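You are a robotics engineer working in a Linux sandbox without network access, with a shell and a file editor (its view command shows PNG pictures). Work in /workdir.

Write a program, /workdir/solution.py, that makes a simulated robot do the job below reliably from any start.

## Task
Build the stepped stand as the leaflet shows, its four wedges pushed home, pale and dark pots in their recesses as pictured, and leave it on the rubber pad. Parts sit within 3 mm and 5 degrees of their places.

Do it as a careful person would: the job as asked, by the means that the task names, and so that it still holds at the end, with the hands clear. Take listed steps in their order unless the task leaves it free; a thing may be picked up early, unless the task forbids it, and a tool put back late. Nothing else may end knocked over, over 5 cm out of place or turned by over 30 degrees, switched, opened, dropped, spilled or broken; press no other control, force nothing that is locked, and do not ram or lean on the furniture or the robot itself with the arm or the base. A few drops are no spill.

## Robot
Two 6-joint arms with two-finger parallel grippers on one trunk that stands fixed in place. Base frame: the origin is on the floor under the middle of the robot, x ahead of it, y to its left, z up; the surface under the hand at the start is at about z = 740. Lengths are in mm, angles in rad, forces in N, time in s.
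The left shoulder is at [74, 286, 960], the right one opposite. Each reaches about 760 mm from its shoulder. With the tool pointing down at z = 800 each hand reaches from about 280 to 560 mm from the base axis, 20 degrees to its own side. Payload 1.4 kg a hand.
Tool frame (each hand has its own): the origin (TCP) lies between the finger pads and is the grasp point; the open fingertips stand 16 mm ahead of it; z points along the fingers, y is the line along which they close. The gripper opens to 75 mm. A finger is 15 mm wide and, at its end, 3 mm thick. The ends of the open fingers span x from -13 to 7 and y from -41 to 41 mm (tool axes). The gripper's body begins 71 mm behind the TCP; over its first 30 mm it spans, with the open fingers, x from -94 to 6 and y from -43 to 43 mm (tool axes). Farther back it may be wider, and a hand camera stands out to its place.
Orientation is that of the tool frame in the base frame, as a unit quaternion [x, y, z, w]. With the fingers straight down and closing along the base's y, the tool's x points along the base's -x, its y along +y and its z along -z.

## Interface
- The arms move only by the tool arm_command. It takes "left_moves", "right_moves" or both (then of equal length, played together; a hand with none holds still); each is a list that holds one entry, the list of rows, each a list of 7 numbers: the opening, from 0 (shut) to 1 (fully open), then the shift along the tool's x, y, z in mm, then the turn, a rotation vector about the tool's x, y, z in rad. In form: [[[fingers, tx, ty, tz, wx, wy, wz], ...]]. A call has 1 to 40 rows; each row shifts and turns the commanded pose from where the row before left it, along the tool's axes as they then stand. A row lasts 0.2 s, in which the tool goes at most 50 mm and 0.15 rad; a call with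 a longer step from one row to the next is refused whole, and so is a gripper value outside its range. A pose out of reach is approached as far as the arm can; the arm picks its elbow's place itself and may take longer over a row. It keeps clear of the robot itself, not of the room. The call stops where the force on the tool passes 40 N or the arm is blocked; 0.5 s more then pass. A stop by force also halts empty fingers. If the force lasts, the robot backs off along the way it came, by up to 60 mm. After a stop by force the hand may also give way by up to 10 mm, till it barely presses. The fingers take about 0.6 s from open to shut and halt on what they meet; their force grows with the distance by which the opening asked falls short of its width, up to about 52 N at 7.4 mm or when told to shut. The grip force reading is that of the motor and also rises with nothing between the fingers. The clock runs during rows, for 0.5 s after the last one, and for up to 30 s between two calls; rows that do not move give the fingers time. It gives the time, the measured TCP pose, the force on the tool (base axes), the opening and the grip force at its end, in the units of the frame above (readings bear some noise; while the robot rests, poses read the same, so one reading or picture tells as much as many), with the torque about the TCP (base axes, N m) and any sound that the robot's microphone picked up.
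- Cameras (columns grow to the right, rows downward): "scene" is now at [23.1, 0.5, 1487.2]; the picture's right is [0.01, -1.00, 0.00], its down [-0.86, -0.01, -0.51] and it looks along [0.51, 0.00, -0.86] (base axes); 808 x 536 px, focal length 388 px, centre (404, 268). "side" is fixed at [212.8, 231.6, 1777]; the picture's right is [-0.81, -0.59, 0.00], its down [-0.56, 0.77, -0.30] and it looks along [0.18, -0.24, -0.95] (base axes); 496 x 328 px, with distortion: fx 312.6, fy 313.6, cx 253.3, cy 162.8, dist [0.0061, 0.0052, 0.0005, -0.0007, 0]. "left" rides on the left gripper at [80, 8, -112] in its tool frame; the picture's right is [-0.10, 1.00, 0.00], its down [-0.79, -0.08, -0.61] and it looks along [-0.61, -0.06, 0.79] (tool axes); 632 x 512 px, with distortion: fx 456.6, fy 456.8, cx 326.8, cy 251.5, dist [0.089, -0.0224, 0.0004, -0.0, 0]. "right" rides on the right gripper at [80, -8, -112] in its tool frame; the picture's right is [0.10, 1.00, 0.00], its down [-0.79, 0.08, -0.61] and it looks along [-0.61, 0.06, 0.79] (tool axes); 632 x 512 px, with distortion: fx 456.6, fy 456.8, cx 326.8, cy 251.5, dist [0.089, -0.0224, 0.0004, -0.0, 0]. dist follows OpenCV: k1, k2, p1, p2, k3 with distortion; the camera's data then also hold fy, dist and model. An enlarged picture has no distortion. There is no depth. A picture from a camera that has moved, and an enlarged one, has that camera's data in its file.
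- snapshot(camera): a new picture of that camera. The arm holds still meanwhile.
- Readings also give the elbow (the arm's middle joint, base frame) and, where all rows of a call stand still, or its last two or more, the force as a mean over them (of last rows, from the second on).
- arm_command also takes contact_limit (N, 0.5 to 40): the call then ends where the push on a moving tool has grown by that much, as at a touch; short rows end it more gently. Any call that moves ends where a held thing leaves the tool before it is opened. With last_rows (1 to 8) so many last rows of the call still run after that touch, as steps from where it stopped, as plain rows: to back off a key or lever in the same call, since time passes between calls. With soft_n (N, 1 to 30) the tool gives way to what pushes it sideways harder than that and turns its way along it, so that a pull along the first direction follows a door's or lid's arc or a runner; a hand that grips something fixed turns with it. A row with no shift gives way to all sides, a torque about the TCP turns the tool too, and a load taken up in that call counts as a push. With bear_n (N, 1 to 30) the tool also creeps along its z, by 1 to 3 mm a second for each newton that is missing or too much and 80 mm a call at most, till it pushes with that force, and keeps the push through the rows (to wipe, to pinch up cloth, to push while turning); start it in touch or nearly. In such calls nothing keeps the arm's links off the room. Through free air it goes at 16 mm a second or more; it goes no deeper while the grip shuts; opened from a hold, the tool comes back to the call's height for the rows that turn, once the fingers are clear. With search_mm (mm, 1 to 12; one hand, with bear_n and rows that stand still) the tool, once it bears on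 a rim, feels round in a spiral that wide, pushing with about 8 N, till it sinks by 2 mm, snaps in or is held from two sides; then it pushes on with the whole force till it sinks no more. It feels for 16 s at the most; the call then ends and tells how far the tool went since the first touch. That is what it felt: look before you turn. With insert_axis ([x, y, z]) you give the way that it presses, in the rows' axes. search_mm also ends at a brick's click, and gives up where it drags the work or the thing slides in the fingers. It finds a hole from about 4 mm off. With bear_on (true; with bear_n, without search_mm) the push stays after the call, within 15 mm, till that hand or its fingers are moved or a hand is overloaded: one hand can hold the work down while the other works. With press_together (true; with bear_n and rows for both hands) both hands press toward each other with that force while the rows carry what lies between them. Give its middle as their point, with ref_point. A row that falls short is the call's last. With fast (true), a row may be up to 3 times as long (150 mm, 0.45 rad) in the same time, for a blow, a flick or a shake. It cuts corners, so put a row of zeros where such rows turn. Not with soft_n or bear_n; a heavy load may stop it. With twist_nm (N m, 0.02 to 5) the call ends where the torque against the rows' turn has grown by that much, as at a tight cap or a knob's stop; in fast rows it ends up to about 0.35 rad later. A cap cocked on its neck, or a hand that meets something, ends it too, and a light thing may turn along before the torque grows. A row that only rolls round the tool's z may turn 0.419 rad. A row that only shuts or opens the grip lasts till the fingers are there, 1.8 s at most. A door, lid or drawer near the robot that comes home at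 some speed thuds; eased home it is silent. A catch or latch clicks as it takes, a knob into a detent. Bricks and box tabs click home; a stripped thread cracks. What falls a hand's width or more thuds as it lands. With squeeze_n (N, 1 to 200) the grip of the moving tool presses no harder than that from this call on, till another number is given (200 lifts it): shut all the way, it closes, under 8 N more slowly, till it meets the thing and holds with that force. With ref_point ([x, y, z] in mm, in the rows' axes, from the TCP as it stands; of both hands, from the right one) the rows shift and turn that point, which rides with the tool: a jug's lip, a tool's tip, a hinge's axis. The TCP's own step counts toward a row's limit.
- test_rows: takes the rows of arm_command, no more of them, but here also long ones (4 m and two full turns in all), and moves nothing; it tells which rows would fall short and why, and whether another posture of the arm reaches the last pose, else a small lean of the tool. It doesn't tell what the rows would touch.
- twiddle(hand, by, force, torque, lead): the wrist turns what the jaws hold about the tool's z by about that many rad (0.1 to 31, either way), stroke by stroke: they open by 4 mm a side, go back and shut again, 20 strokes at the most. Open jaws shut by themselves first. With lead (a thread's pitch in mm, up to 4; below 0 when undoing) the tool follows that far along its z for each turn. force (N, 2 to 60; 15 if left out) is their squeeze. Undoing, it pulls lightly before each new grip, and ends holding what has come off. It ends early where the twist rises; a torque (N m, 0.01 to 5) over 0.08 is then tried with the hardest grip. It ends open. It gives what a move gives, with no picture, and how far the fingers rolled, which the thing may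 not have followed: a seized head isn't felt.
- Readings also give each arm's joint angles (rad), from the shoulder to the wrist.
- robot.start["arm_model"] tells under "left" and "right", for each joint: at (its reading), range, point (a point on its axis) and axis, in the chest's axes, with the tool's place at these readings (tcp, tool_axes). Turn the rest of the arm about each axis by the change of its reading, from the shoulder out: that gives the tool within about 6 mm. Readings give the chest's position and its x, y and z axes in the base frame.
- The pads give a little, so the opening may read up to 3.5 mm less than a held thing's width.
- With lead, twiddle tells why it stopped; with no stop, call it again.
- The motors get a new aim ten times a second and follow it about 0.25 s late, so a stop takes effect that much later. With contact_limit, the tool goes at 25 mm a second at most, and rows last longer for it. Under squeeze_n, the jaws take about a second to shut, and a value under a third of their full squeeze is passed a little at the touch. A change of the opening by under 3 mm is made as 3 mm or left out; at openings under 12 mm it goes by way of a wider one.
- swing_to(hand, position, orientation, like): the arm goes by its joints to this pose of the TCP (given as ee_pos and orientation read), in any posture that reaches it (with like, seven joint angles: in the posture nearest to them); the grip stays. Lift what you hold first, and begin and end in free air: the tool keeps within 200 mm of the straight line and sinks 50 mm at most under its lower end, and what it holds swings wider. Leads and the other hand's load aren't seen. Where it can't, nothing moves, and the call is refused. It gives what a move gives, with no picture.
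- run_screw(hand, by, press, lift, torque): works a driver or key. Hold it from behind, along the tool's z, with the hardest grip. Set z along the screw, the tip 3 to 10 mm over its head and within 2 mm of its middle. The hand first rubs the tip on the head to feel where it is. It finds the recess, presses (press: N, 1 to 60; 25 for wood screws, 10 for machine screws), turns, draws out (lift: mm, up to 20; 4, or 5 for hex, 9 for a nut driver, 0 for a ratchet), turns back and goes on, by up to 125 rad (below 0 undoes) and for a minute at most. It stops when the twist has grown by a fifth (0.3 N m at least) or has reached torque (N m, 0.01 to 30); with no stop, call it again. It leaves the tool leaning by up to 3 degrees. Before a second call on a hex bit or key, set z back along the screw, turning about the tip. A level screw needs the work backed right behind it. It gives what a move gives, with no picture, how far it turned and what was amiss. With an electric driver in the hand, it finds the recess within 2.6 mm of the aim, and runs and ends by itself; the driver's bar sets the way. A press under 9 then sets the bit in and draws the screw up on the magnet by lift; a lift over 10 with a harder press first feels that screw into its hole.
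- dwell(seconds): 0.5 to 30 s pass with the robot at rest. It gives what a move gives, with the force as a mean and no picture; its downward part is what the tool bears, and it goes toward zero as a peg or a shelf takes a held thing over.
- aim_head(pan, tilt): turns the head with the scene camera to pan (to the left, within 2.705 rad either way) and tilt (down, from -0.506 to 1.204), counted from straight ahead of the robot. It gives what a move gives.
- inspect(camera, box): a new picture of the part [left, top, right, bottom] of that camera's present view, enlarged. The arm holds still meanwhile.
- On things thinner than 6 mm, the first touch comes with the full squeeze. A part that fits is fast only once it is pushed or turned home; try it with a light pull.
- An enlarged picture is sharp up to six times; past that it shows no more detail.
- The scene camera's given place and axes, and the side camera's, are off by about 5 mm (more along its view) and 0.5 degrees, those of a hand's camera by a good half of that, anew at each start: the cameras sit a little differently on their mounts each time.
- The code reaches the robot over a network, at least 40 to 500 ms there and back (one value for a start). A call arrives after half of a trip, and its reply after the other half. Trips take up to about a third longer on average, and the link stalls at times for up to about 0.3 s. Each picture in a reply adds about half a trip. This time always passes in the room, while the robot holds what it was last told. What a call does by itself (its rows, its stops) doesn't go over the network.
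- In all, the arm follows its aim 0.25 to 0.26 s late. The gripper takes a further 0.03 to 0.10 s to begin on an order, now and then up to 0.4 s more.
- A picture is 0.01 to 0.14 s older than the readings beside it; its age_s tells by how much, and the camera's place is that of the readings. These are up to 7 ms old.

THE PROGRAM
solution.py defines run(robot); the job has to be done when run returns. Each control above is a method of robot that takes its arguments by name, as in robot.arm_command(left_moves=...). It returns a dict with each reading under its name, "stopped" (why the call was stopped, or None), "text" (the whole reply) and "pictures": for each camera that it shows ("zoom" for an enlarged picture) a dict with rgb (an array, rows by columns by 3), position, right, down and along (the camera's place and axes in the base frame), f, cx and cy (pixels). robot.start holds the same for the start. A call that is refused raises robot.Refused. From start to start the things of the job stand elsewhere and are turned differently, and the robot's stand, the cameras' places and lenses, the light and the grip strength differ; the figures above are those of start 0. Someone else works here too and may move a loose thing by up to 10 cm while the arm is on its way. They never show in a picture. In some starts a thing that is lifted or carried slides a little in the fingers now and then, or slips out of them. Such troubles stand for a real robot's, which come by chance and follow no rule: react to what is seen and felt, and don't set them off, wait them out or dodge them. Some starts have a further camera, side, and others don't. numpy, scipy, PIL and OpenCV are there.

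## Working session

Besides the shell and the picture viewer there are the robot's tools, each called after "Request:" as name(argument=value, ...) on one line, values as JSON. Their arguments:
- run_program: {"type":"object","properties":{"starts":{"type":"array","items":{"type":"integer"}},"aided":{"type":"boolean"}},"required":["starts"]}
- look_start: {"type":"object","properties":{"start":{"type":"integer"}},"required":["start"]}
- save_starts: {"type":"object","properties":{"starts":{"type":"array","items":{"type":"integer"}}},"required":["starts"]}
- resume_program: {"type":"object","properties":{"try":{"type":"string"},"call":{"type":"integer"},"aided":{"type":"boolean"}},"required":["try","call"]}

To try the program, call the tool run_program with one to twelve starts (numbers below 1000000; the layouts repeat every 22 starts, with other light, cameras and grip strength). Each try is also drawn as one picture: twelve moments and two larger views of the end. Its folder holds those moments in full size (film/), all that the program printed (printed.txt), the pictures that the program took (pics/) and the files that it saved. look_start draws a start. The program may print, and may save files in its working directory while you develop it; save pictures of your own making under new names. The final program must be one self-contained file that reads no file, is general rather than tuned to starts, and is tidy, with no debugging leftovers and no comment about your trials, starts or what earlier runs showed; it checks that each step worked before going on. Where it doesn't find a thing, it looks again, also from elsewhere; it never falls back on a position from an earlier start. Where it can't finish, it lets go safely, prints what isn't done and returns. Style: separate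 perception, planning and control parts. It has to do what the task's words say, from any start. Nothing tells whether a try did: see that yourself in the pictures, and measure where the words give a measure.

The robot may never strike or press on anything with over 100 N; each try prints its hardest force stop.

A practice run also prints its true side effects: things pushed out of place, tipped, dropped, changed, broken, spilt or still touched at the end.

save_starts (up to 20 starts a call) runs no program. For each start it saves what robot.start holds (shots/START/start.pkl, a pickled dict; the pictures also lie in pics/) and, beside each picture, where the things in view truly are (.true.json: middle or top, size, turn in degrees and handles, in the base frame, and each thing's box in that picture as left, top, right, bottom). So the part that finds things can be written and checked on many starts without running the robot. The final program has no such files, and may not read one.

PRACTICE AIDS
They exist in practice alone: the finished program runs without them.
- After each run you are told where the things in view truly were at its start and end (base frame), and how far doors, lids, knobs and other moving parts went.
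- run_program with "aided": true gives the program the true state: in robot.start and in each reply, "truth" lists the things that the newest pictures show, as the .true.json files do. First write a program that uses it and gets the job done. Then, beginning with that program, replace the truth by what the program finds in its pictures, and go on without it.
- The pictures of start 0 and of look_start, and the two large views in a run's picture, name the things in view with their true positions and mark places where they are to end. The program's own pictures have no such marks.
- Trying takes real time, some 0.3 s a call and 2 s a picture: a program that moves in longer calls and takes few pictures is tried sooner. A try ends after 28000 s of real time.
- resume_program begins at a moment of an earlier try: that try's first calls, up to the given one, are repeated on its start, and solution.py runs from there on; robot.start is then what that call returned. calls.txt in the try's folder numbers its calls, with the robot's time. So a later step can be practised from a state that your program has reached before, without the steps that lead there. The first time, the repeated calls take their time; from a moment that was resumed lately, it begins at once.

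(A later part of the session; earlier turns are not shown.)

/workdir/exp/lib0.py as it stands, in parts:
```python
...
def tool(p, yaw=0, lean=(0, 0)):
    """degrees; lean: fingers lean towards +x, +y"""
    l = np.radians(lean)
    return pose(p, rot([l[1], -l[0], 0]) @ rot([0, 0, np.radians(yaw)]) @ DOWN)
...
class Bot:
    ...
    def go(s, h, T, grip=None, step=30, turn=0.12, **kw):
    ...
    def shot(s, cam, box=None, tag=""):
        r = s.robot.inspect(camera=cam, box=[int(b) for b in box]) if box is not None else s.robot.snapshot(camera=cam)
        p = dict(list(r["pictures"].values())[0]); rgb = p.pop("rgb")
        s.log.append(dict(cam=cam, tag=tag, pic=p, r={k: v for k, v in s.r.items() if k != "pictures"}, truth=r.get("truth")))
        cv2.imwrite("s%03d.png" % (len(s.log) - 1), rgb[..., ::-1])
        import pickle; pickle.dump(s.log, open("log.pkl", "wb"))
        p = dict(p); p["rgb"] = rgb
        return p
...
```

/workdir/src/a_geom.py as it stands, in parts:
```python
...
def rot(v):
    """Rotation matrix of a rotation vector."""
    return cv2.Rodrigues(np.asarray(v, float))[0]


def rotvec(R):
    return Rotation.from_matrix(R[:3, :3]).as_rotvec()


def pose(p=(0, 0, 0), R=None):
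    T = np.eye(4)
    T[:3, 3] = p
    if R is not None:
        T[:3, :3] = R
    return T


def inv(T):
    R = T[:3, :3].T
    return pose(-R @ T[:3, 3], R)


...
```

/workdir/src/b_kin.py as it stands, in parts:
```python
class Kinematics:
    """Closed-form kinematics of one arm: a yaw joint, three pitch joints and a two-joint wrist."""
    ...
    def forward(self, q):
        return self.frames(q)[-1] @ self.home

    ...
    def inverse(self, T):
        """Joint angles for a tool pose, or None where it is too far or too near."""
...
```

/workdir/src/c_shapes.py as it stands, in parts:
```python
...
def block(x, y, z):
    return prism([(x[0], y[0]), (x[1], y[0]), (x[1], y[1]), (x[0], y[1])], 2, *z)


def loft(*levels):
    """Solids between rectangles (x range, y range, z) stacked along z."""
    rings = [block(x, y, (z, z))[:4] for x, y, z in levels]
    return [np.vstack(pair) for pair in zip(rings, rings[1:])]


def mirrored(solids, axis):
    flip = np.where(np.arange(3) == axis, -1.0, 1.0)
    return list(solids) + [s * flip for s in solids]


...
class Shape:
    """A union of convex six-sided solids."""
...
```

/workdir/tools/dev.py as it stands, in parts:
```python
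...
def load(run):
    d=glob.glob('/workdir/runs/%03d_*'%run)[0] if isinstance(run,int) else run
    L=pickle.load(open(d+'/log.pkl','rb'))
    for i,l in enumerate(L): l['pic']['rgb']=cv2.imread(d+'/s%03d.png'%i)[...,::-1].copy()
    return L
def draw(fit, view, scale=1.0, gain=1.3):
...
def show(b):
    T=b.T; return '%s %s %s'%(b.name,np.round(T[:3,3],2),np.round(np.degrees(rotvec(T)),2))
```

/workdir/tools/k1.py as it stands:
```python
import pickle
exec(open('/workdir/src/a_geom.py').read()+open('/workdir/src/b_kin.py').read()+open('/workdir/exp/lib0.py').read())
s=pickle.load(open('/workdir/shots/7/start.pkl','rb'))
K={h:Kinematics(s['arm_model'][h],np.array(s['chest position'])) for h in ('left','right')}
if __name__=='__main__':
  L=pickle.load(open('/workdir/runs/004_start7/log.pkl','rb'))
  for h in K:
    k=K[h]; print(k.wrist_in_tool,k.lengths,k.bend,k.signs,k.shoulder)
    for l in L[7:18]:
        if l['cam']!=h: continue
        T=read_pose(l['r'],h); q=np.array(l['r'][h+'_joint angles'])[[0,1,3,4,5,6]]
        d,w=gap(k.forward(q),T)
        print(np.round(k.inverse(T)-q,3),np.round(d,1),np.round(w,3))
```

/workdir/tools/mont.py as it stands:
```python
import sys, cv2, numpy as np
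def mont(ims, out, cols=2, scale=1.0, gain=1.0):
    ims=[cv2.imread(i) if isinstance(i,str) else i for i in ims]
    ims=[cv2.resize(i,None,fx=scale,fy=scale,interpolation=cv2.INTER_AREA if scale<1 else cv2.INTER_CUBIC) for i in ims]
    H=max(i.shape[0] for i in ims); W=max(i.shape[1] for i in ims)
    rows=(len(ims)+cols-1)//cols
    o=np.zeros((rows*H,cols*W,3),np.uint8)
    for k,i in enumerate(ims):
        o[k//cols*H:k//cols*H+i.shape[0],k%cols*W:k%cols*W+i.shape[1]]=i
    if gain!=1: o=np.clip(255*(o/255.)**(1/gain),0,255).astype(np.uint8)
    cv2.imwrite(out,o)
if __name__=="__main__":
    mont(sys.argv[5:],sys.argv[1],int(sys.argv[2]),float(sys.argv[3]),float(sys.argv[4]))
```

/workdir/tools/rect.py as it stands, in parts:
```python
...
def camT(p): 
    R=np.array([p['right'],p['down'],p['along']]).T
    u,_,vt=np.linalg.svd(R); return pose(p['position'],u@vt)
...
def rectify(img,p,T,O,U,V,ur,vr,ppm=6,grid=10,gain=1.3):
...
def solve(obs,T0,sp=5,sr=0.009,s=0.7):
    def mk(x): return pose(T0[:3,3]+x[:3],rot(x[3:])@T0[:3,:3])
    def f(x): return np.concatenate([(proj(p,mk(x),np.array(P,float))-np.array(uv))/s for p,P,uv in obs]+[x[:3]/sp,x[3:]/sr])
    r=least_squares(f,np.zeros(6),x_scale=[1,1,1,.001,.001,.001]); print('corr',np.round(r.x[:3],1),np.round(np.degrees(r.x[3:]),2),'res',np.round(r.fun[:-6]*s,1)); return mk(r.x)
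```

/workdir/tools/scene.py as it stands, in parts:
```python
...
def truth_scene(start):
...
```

View /workdir/pics/a.png

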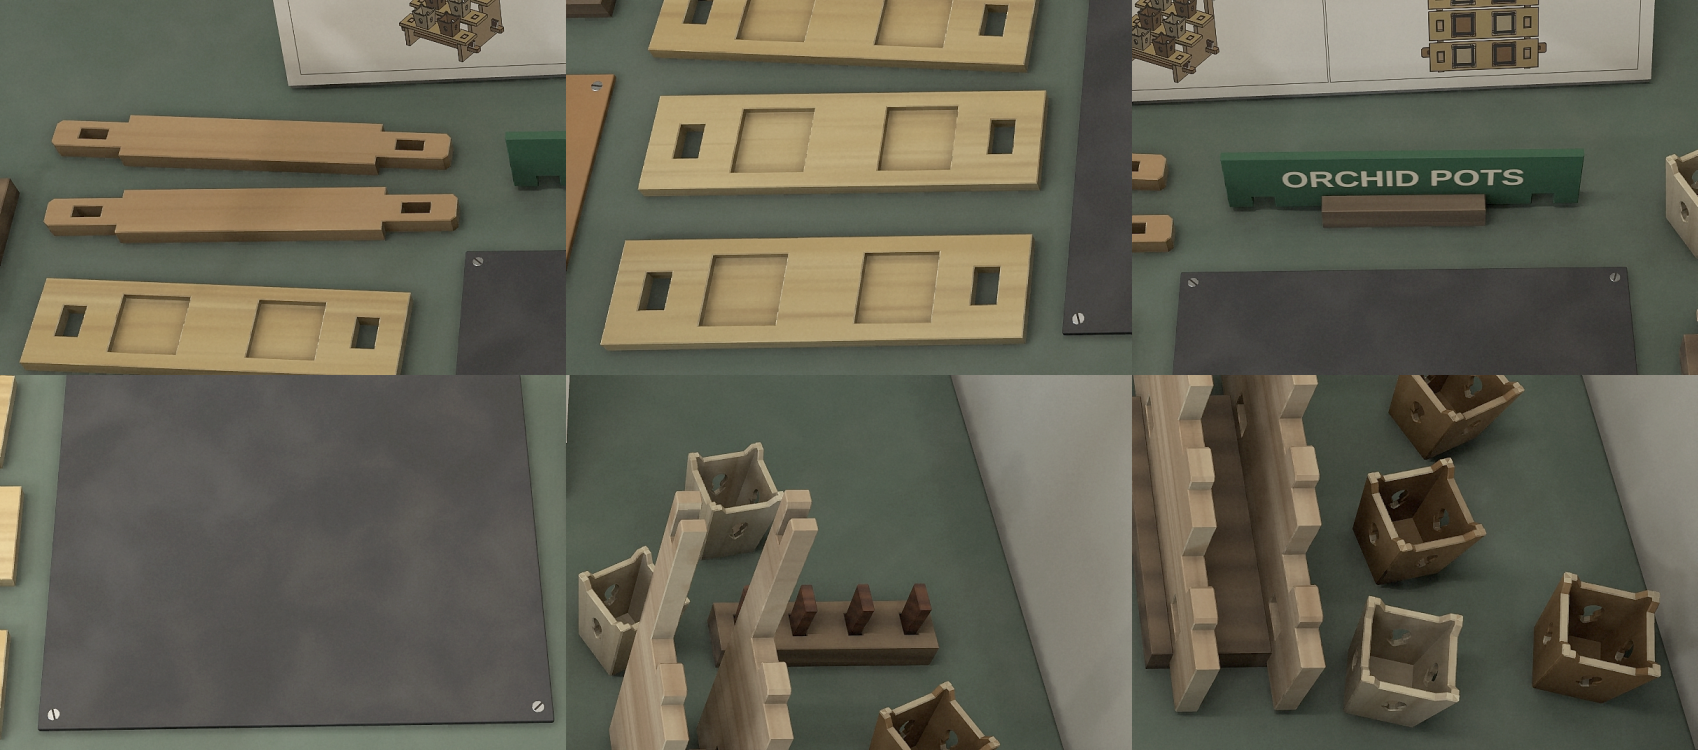

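```bash
cd /workdir; python tools/mont.py pics/a.png 5 0.5 1.3 runs/005_start7/s0*.png; python tools/mont.py pics/b.png 5 0.5 1.3 runs/004_start7/s00[7-9].png runs/004_start7/s0[12]*.png
```

```text
(no output)
```

View /workdir/pics/a.png

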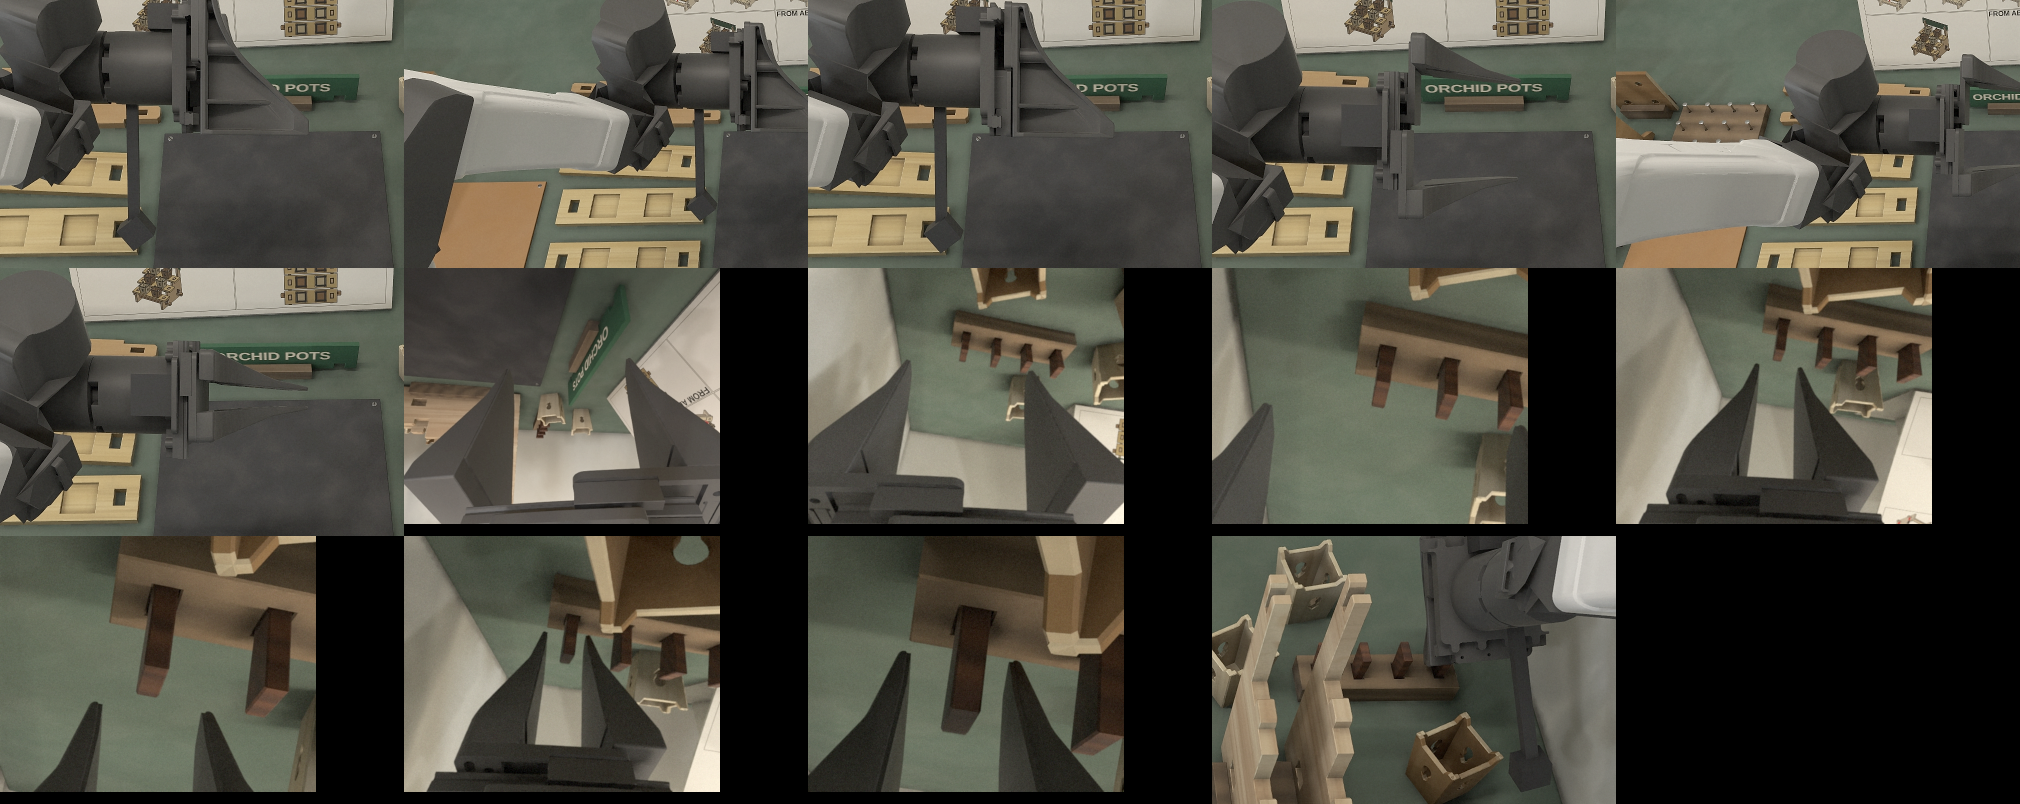

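View /workdir/pics/b.png

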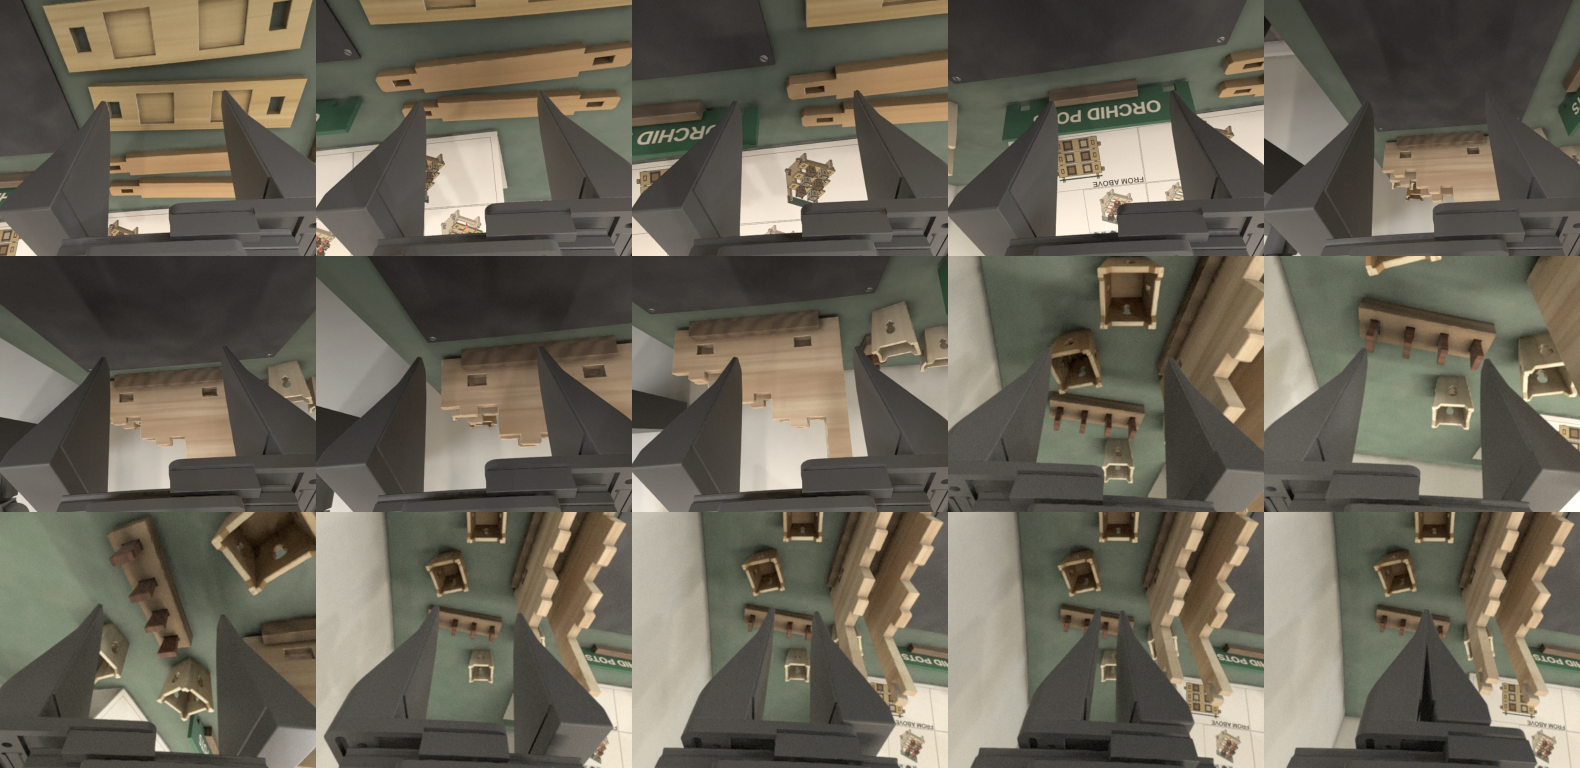

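```bash
cd /workdir; cat > exp/e4.py <<'E'
def run(robot):
    b = Bot(robot)
    b.go("left", tool((300, 400, 985), 0, (15, 0)), grip=1)
    h = "right"
    b.go(h, tool((330, -345, 1010), 0, (15, 0)))
    for p, yaw, lean in [((330,-350,880),0,(10,0)),((350,-350,850),20,(15,0)),((420,-350,850),0,(20,0)),((480,-350,850),0,(20,0)),((520,-350,860),30,(25,5)),((560,-340,850),70,(15,15)),((570,-330,830),90,(5,25)),((575,-325,815),90,(5,35)),
                         ((575,-335,870),60,(15,15)),((580,-345,880),0,(20,0)),((600,-345,880),-50,(15,-10)),((590,-350,850),-85,(5,-10)),((585,-355,830),-90,(5,-12)),((590,-350,880),-40,(20,-5)),((500,-345,900),0,(20,0)),((330,-345,1010),0,(15,0))]:
        b.go(h, tool(p, yaw, lean)); b.shot(h)
    b.go(h, tool((290, -360, 1010), 0, (15, 0)))
    h = "left"
    b.go(h, tool((400, 200, 900), 0, (15, 0)))
    for p, yaw, lean in [((520,60,830),0,(30,0)),((530,80,800),0,(45,0)),((520,-20,800),-20,(45,-10)),((540,-60,820),-30,(40,-20)),((480,-60,850),-70,(15,-40)),((480,-90,900),-80,(10,-55)),((490,-110,930),-80,(10,-55)),((470,-110,980),-70,(10,-45)),((420,-90,850),-85,(0,-55)),((340,-90,830),-90,(0,-55)),((340,-110,800),-90,(0,-50)),((460,-110,800),-90,(0,-50))]:
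        b.go(h, tool(p, yaw, lean)); b.shot(h)
E
(cat src/a_geom.py src/b_kin.py exp/lib0.py; echo "QUIET=True"; cat exp/e4.py) > solution.py
```

```text
(no output)
```

Request:
run_program(starts=[7], aided=true)

```text
start 7: the program ran to its end; ended at 49 s after 60 calls; force stops 0; side effects: none; picture: runs/008_start7/film.png
truly, at the start (base frame, mm): rubber pad top [415.0, 0.0, 744.0], turned -90.0 degrees; stepped side board middle [399.0, -179.0, 847.0], turned 0.0 degrees; stepped side board middle [399.0, -231.0, 847.0], turned 0.0 degrees; tenoned stretcher middle [567.0, 265.0, 746.0], turned -90.0 degrees; tenoned stretcher middle [621.0, 272.0, 746.0], turned -93.0 degrees; wedge middle [570.0, -259.0, 765.0], turned 0.0 degrees; wedge middle [570.0, -293.0, 765.0], turned 0.0 degrees; wedge middle [570.0, -327.0, 765.0], turned 0.0 degrees; wedge middle [570.0, -361.0, 765.0], turned 0.0 degrees; step shelf middle [315.0, 262.0, 745.0], turned -90.0 degrees; pale little pot middle [307.0, -285.0, 768.0], turned -104.0 degrees; dark little pot middle [319.0, -389.0, 768.0], turned -15.0 degrees; step shelf middle [403.0, 262.0, 745.0], turned -90.0 degrees; dark little pot middle [389.0, -309.0, 768.0], turned -79.0 degrees; pale little pot middle [571.0, -187.0, 768.0], turned 27.0 degrees; step shelf middle [485.0, 274.0, 745.0], turned -94.0 degrees
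truly, at the end (base frame, mm): rubber pad top [415.0, 0.0, 744.0], turned -90.0 degrees; stepped side board middle [399.0, -179.0, 847.0], turned 0.0 degrees; stepped side board middle [399.0, -231.0, 847.0], turned 0.0 degrees; tenoned stretcher middle [567.0, 265.0, 746.0], turned -90.0 degrees; tenoned stretcher middle [621.0, 272.0, 746.0], turned -93.0 degrees; wedge middle [570.0, -259.0, 765.0], turned 0.0 degrees; wedge middle [570.0, -293.0, 765.0], turned 0.0 degrees; wedge middle [570.0, -327.0, 765.0], turned 0.0 degrees; wedge middle [570.0, -361.0, 765.0], turned 0.0 degrees; step shelf middle [315.0, 262.0, 745.0], turned -90.0 degrees; pale little pot middle [307.0, -285.0, 768.0], turned -104.0 degrees; dark little pot middle [319.0, -389.0, 768.0], turned -15.0 degrees; step shelf middle [403.0, 262.0, 745.0], turned -90.0 degrees; dark little pot middle [389.0, -309.0, 768.0], turned -79.0 degrees; pale little pot middle [571.0, -187.0, 768.0], turned 27.0 degrees; step shelf middle [485.0, 274.0, 745.0], turned -94.0 degrees
```

```bash
cd /workdir; python tools/mont.py pics/a.png 6 0.5 1.3 runs/008_start7/s0*.png
```

```text
(no output)
```

View /workdir/pics/a.png

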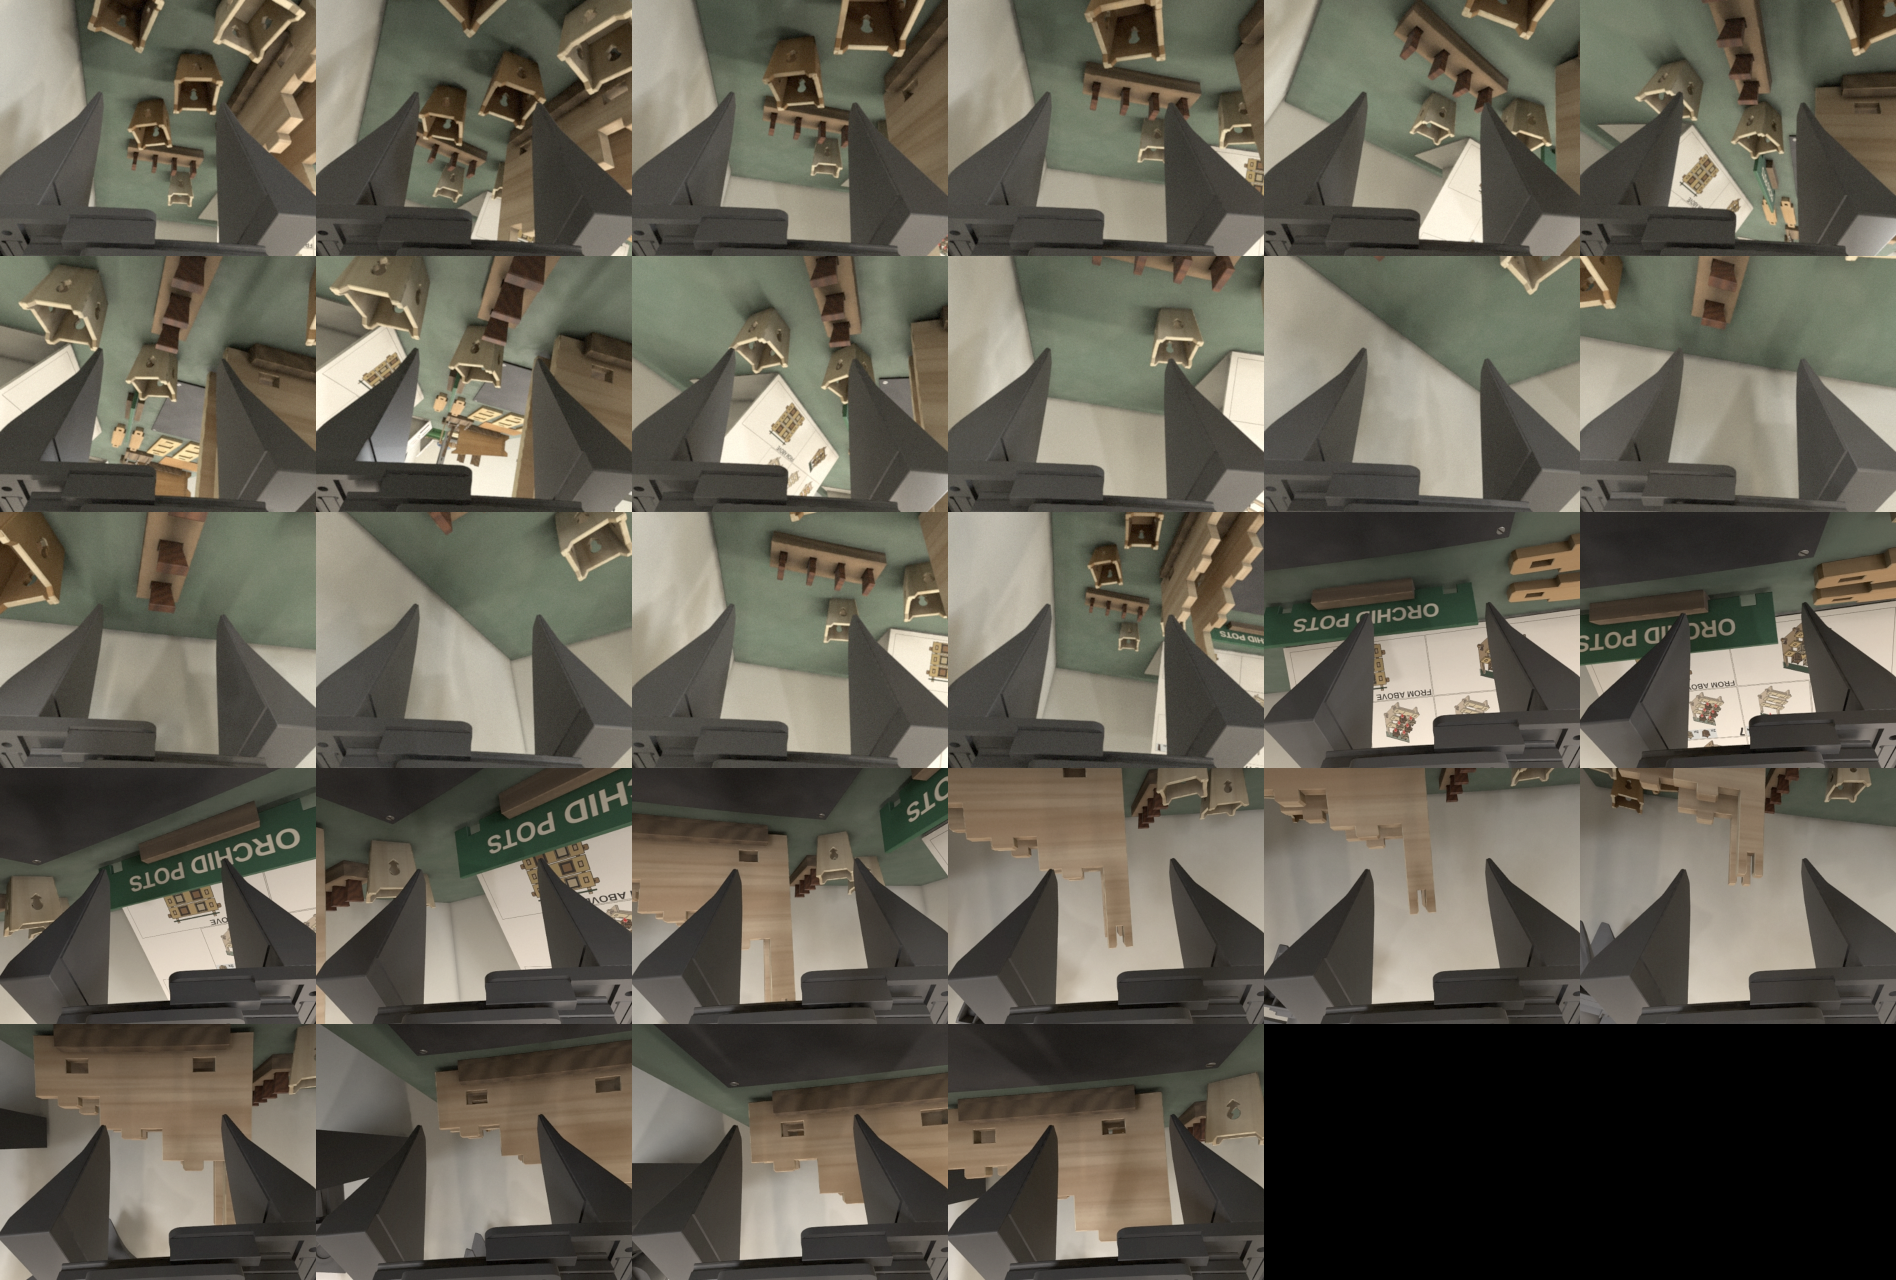

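```bash
cd /workdir/tools; export OMP_NUM_THREADS=1; cat > bundle.py <<'E'
from scene import *
def ridge_map(shape, local):
    A=shape.solids[:,[i for i,j in RIDGES]].reshape(-1,3); B=shape.solids[:,[j for i,j in RIDGES]].reshape(-1,3); D=B-A
    s=np.clip(((local[:,None]-A)*D).sum(2)/(D*D).sum(1),0,1); d=np.linalg.norm(A+s[...,None]*D-local[:,None],axis=2); k=d.argmin(1)
    return k,s[np.arange(len(k)),k]
def ridge_pts(shape,k,s):
    A=shape.solids[:,[i for i,j in RIDGES]].reshape(-1,3); B=shape.solids[:,[j for i,j in RIDGES]].reshape(-1,3)
    return A[k]+s[:,None]*(B-A)[k]
def bundle(problems, makers, params, rounds=4, width=(3,2,1.5,1.2), rad=8, verbose=True):
    """problems: list of (views, seen, free, room, screens_by_view); makers: name-> f(params); bodies matched by .kind"""
    names=list(params); free_names=[n for n in names if not n.startswith('_')]
    for it in range(rounds):
        shapes={k:f(params) for k,f in makers.items()}
        moved={n:{k:f({**params,n:params[n]+0.02}) for k,f in makers.items()} for n in free_names}
        m=len(free_names); H=np.eye(m)/3.0**2; g=np.zeros(m); parts=[]; sup={}
        for views,seen,free,room,screens in problems:
            for b in room+sum(screens.values(),[]):
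                if getattr(b,'kind',None) in shapes: b.shape=shapes[b.kind]
            rows=[];ws=[];ms=[]
            for v in views:
                f=Fit([v],seen+[b for b in screens.get(v,[]) if getattr(b,'kind',None) in shapes],free,room+screens.get(v,[]))
                if not f._gather(rad): continue
                miss,vote=f._match(np.zeros(len(f.J)),width[min(it,len(width)-1)]); Jp=[]; k0=0; v12=f._match(np.zeros(len(f.J)),1.2)[1]
                for t in f.traces:
                    kind=getattr(t.body,'kind',None); c=np.zeros((len(t),m))
                    if kind in shapes:
                        k,s=ridge_map(shapes[kind],t.local); p0=v.project(t.body.at(ridge_pts(shapes[kind],k,s)))[0]
                        for j,n in enumerate(free_names): c[:,j]=((v.project(t.body.at(ridge_pts(moved[n][kind],k,s)))[0]-p0)*t.normal).sum(1)/0.02
                        sup.setdefault(kind,[]).append(v12[k0:k0+len(t)])
                    Jp.append(c); k0+=len(t)
                rows.append(np.hstack([np.vstack(Jp),f.J])); ws.append(vote*f.share); ms.append(miss)
            J=np.vstack(rows); w=np.concatenate(ws); r=np.concatenate(ms)
            A=(J.T*w)@J; b=(J.T*w)@r
            for i,body in enumerate(free):
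                if not hasattr(body,'origin'): body.origin=body.local.copy()
                E=inv(body.origin)@body.local; x=np.r_[E[:3,3],rotvec(E)]; W=np.linalg.inv(body.doubt); s=slice(m+6*i,m+6*i+6); A[s,s]+=W; b[s]-=W@x
            Ai=np.linalg.inv(A[m:,m:]); H+=A[:m,:m]-A[:m,m:]@Ai@A[m:,:m]; g+=b[:m]-A[:m,m:]@Ai@b[m:]; parts.append((free,Ai,A[m:,:m],b[m:]))
        d=np.linalg.solve(H,g); sd=np.sqrt(np.diag(np.linalg.inv(H)))
        for n,x in zip(free_names,d): params[n]+=x
        for free,Ai,B,b in parts:
            for body,x in zip(free,(Ai@(b-B@d)).reshape(-1,6)): body.local=body.local@pose(x[:3],rot(x[3:]))
        if verbose: print({k:round(float(np.concatenate(v).mean()),2) for k,v in sup.items()})
    print(' '.join('%s=%.2f(%.2f)'%(n,params[n],s) for n,s in zip(free_names,sd)))
    return params
def overlay(v,seen,room,scale=1.0):
    f=Fit([v],seen,[v.camera],room)
    if f._gather(6): f.votes=f._match(np.zeros(len(f.J)),1.2)[1]
    return draw(f,v,scale)
E
cat > b1.py <<'E'
from bundle import *
from k1 import K
S=truth_scene(7)
S['pot']+=[Body('pot',POT,pose((470,-345,740)),doubt=spread((3,3,.01),(.01,.01,4))),Body('pot',POT,pose((680,-275,740)),doubt=spread((3,3,.01),(.01,.01,4)))]
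L4=load(4); cam=Body('cam',None,camT(L4[1]['pic']),doubt=spread(6,.5)); vs=[View(l['pic'],cam) for l in L4[1:7]]
seen=S['pad']+S['shelf']+S['stretcher']+S['board']
Fit(vs,seen,[cam],S['room']).solve(); print(show(cam))
import rect
p=dict(L4[5]['pic']); o=[rect.rectify(L4[i]['pic']['rgb'][...,::-1].copy(),L4[i]['pic'],cam.T,(0,0,795),-Y,X,r[0],r[1],ppm=4,grid=20) for i,r in ((5,((150,400),(420,730))),(6,((220,430),(260,520))))]
pickle.dump(cam.T,open('cam7.pkl','wb'))
sys.path.insert(0,'.')
def rr(l,z,xr,yr,ppm=3):
    v=View(l['pic'],cam); x=np.arange(xr[1],xr[0],-1/ppm); y=np.arange(yr[1],yr[0],-1/ppm); P=np.stack(np.broadcast_arrays(x[:,None],y[None],z),-1)
    im=v.sample(v.rgb[...,::-1].copy(),v.project(P)[0]); im=np.clip(255*(im/255.)**(1/1.3),0,255).astype(np.uint8)
    for a in range(-800,800,20):
        cv2.putText(im,str(a),(0,int((xr[1]-a)*ppm)+3),0,.35,(255,255,255)); cv2.putText(im,str(a),(int((yr[1]-a)*ppm)-12,10),0,.3,(255,255,255))
        for b in range(-800,800,20): cv2.drawMarker(im,(int((yr[1]-b)*ppm),int((xr[1]-a)*ppm)),(255,0,0),0,5)
    return im
mont([rr(L4[5],790.,(420,730),(-400,-150)),rr(L4[6],790.,(260,520),(-430,-220))],'/workdir/pics/a.png',2)
E
python b1.py
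```

```text
cam [  18.43   -8.19 1485.88] [-109.74  111.81  -30.02]
```

View /workdir/pics/a.png

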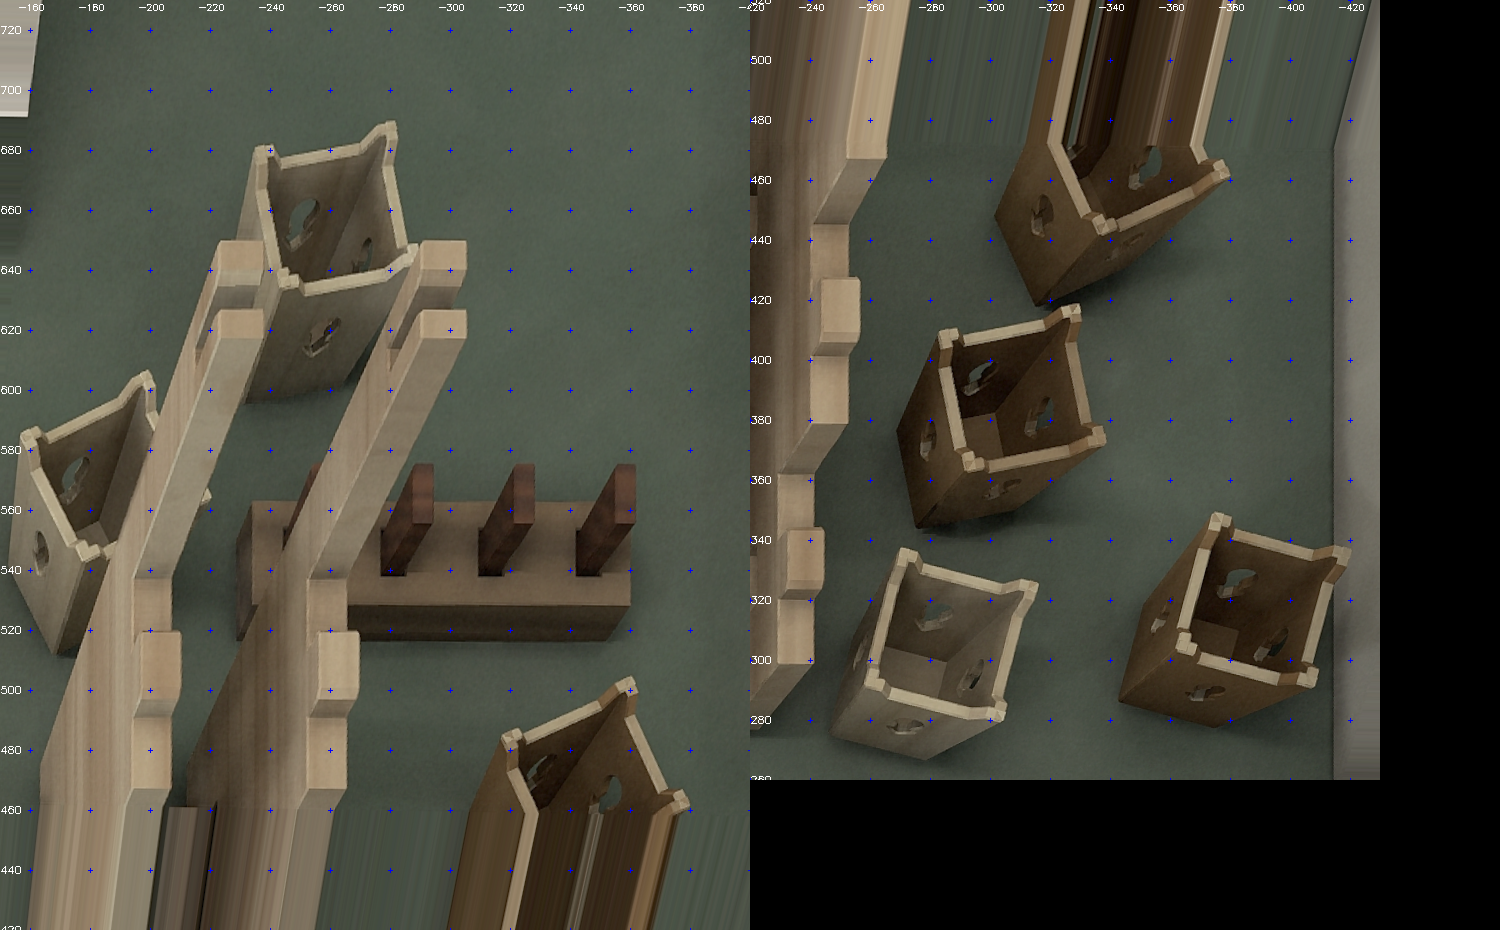

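```bash
cd /workdir/tools; export OMP_NUM_THREADS=1; cat > b2.py <<'E'
from bundle import *
S=truth_scene(7); fl=spread((1,1,.01),(.01,.01,1))
S['pot']+=[Body('pot',POT,pose((472,-348,740),rot(Z*np.radians(22))),doubt=spread((2,2,.01),(.01,.01,3))),Body('pot',POT,pose((658,-261,740),rot(Z*np.radians(9.5))),doubt=spread((2,2,.01),(.01,.01,3)))]
S['sign']=[Body('sign',SIGN,pose((590,0,740)),doubt=spread((3,2,.01),(.01,1,.5)))]
S['fix'].append(Body('sh',SIGN_HOLDER,pose(),S['sign'][0]))
room=sum((v for k,v in S.items() if k!='room'),[])
def pot(p):
    def half(z): return p['b']+(p['t']-p['b'])*z/55
    def panel(low, high): return loft(*(((half(z) - p['w'], half(z)), y, z) for y, z in (low, high)))
    rim=p['rim']; top=p['top']
    wall = panel(((-half(0), half(0)), 0), ((-half(rim), half(rim)), rim))
    wall += mirrored(panel(((half(rim) - p['h0'], half(rim)), rim), ((half(top) - p['h1'], half(top)), top)), 1)
    solids = [s @ rot(Z * k * math.pi / 2).T for k in range(4) for s in wall]
    solids.append(block((-17, 17), (-17, 17), (0, p['fl'])))
    return Shape(solids, spacing=3.0)
P=dict(b=18.5,t=24,w=3,rim=49,top=55,h0=8,h1=4,fl=3)
sh=pot(P)
for b in S['pot']: b.kind='pot'; b.shape=sh
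L4=load(4); cam=Body('cam',None,pickle.load(open('cam7.pkl','rb')),doubt=spread(1,.1)); vs=[View(l['pic'],cam) for l in L4[1:7]]
base=S['pad']+S['shelf']+S['stretcher']+S['board']
free=[cam]+S['pot']
Fit(vs[4:],S['pot'],S['pot'],room).solve()
for b in S['pot']: print(show(b))
bundle([(vs,base+S['pot'],free+base[1:],room,{})],dict(pot=pot),P,rounds=6,width=(3,3,2,1.5,1.2))
for b in S['pot']: print(show(b))
mont([overlay(v,S['pot']+S['board']+S['wedge']+S['fix']+S['sign'],room,1.2) for v in (vs[4],vs[5],vs[2])],'/workdir/pics/a.png',2)
E
python b2.py
```

```text
pale little pot [ 306.9  -285.22  740.  ] [   0.     -0.   -104.84]
dark little pot [ 318.35 -388.86  740.  ] [ -0.   -0.  -15.2]
dark little pot [ 388.82 -308.61  740.  ] [ -0.    -0.   -79.36]
pale little pot [ 570.85 -187.61  740.  ] [-0.   -0.   27.14]
pot [ 470.58 -346.13  740.  ] [-0.   -0.   23.79]
pot [ 657.77 -260.74  740.  ] [ 0.   -0.   10.19]
{'pot': 0.61}
{'pot': 0.8}
{'pot': 0.83}
{'pot': 0.84}
{'pot': 0.84}
{'pot': 0.83}
b=17.98(0.07) t=23.96(0.04) w=4.11(0.05) rim=50.05(0.17) top=55.42(0.19) h0=9.96(0.11) h1=4.29(0.15) fl=3.00(3.00)
pale little pot [ 306.78 -285.07  740.  ] [   0.     -0.   -104.73]
dark little pot [ 318.33 -388.69  740.  ] [ -0.    -0.   -15.17]
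dark little pot [ 388.56 -308.6   740.  ] [ -0.    -0.   -79.27]
pale little pot [ 571.11 -187.29  740.  ] [-0.   -0.   27.13]
pot [ 470.39 -346.21  740.  ] [-0.    0.   24.31]
pot [ 657.78 -260.63  740.  ] [-0.   -0.   10.55]
```

View /workdir/pics/a.png

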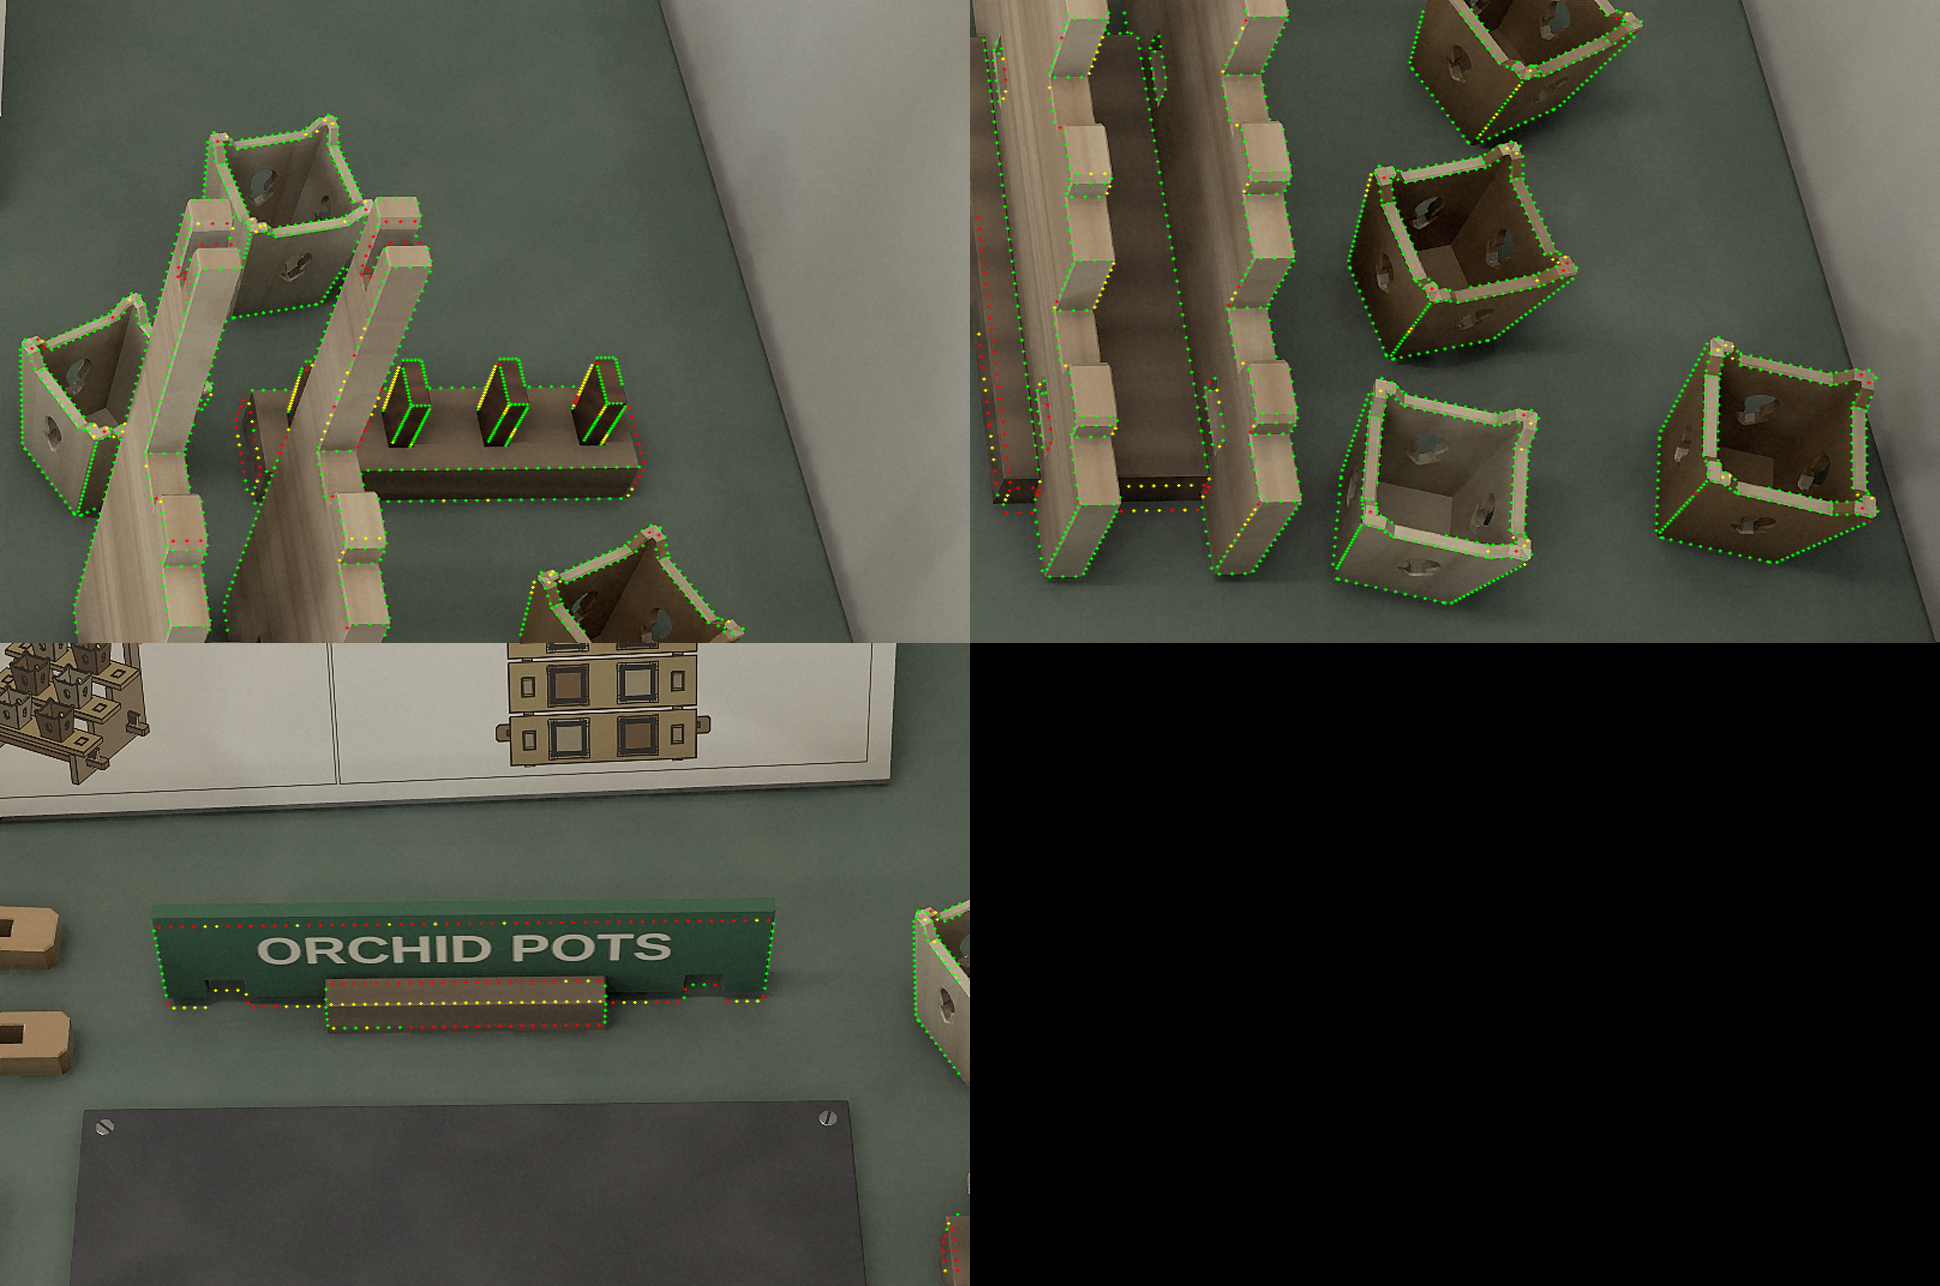

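```bash
cd /workdir
cat > exp/e5.py <<'E'
import pickle
def run(robot):
    b = Bot(robot); log = []
    K = {h: Kinematics(robot.start["arm_model"][h], np.array(robot.start["chest position"])) for h in ("left", "right")}
    rng = np.random.default_rng(1)
    def go(h, T, tag):
        b.go(h, T); log.append(dict(h=h, tag=tag, cmd=T, read=b.T(h), q=b.r[h + "_joint angles"], F=b.r[h + "_ft_force"], M=b.r[h + "_ft_torque"], t=b.r["t"]))
    b.go("right", tool((330, -345, 1010), 0, (15, 0)))
    h = "left"; k = K[h]
    for p, yaw, lean in [((350, 150, 900), 0, (10, 0)), ((560, 200, 850), 0, (20, 0)), ((420, 20, 830), -80, (10, -35)), ((300, 250, 830), -90, (0, -20))]:
        T = tool(p, yaw, lean); go(h, T, "big")
        b.r = robot.dwell(seconds=1.0); log.append(dict(h=h, tag="dwell", cmd=T, read=b.T(h), q=b.r[h + "_joint angles"], F=b.r[h + "_ft_force"], M=b.r[h + "_ft_torque"], t=b.r["t"]))
        q = k.inverse(T)
        for s in list(range(1, 9)) + list(range(7, -9, -1)) + list(range(-7, 1)):
            go(h, k.forward(q + s * np.array([1, 1, 1, 3, 3, 3]) * 0.002), "step")
        for i in range(8):
            go(h, k.forward(q + rng.normal(0, 1, 6) * np.array([1, 1, 1, 3, 3, 3]) * 0.02), "rand")
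    pickle.dump(log, open("track.pkl", "wb"))
E
(cat src/a_geom.py src/b_kin.py exp/lib0.py; echo "QUIET=True"; cat exp/e5.py) > solution.py
```

```text
(no output)
```

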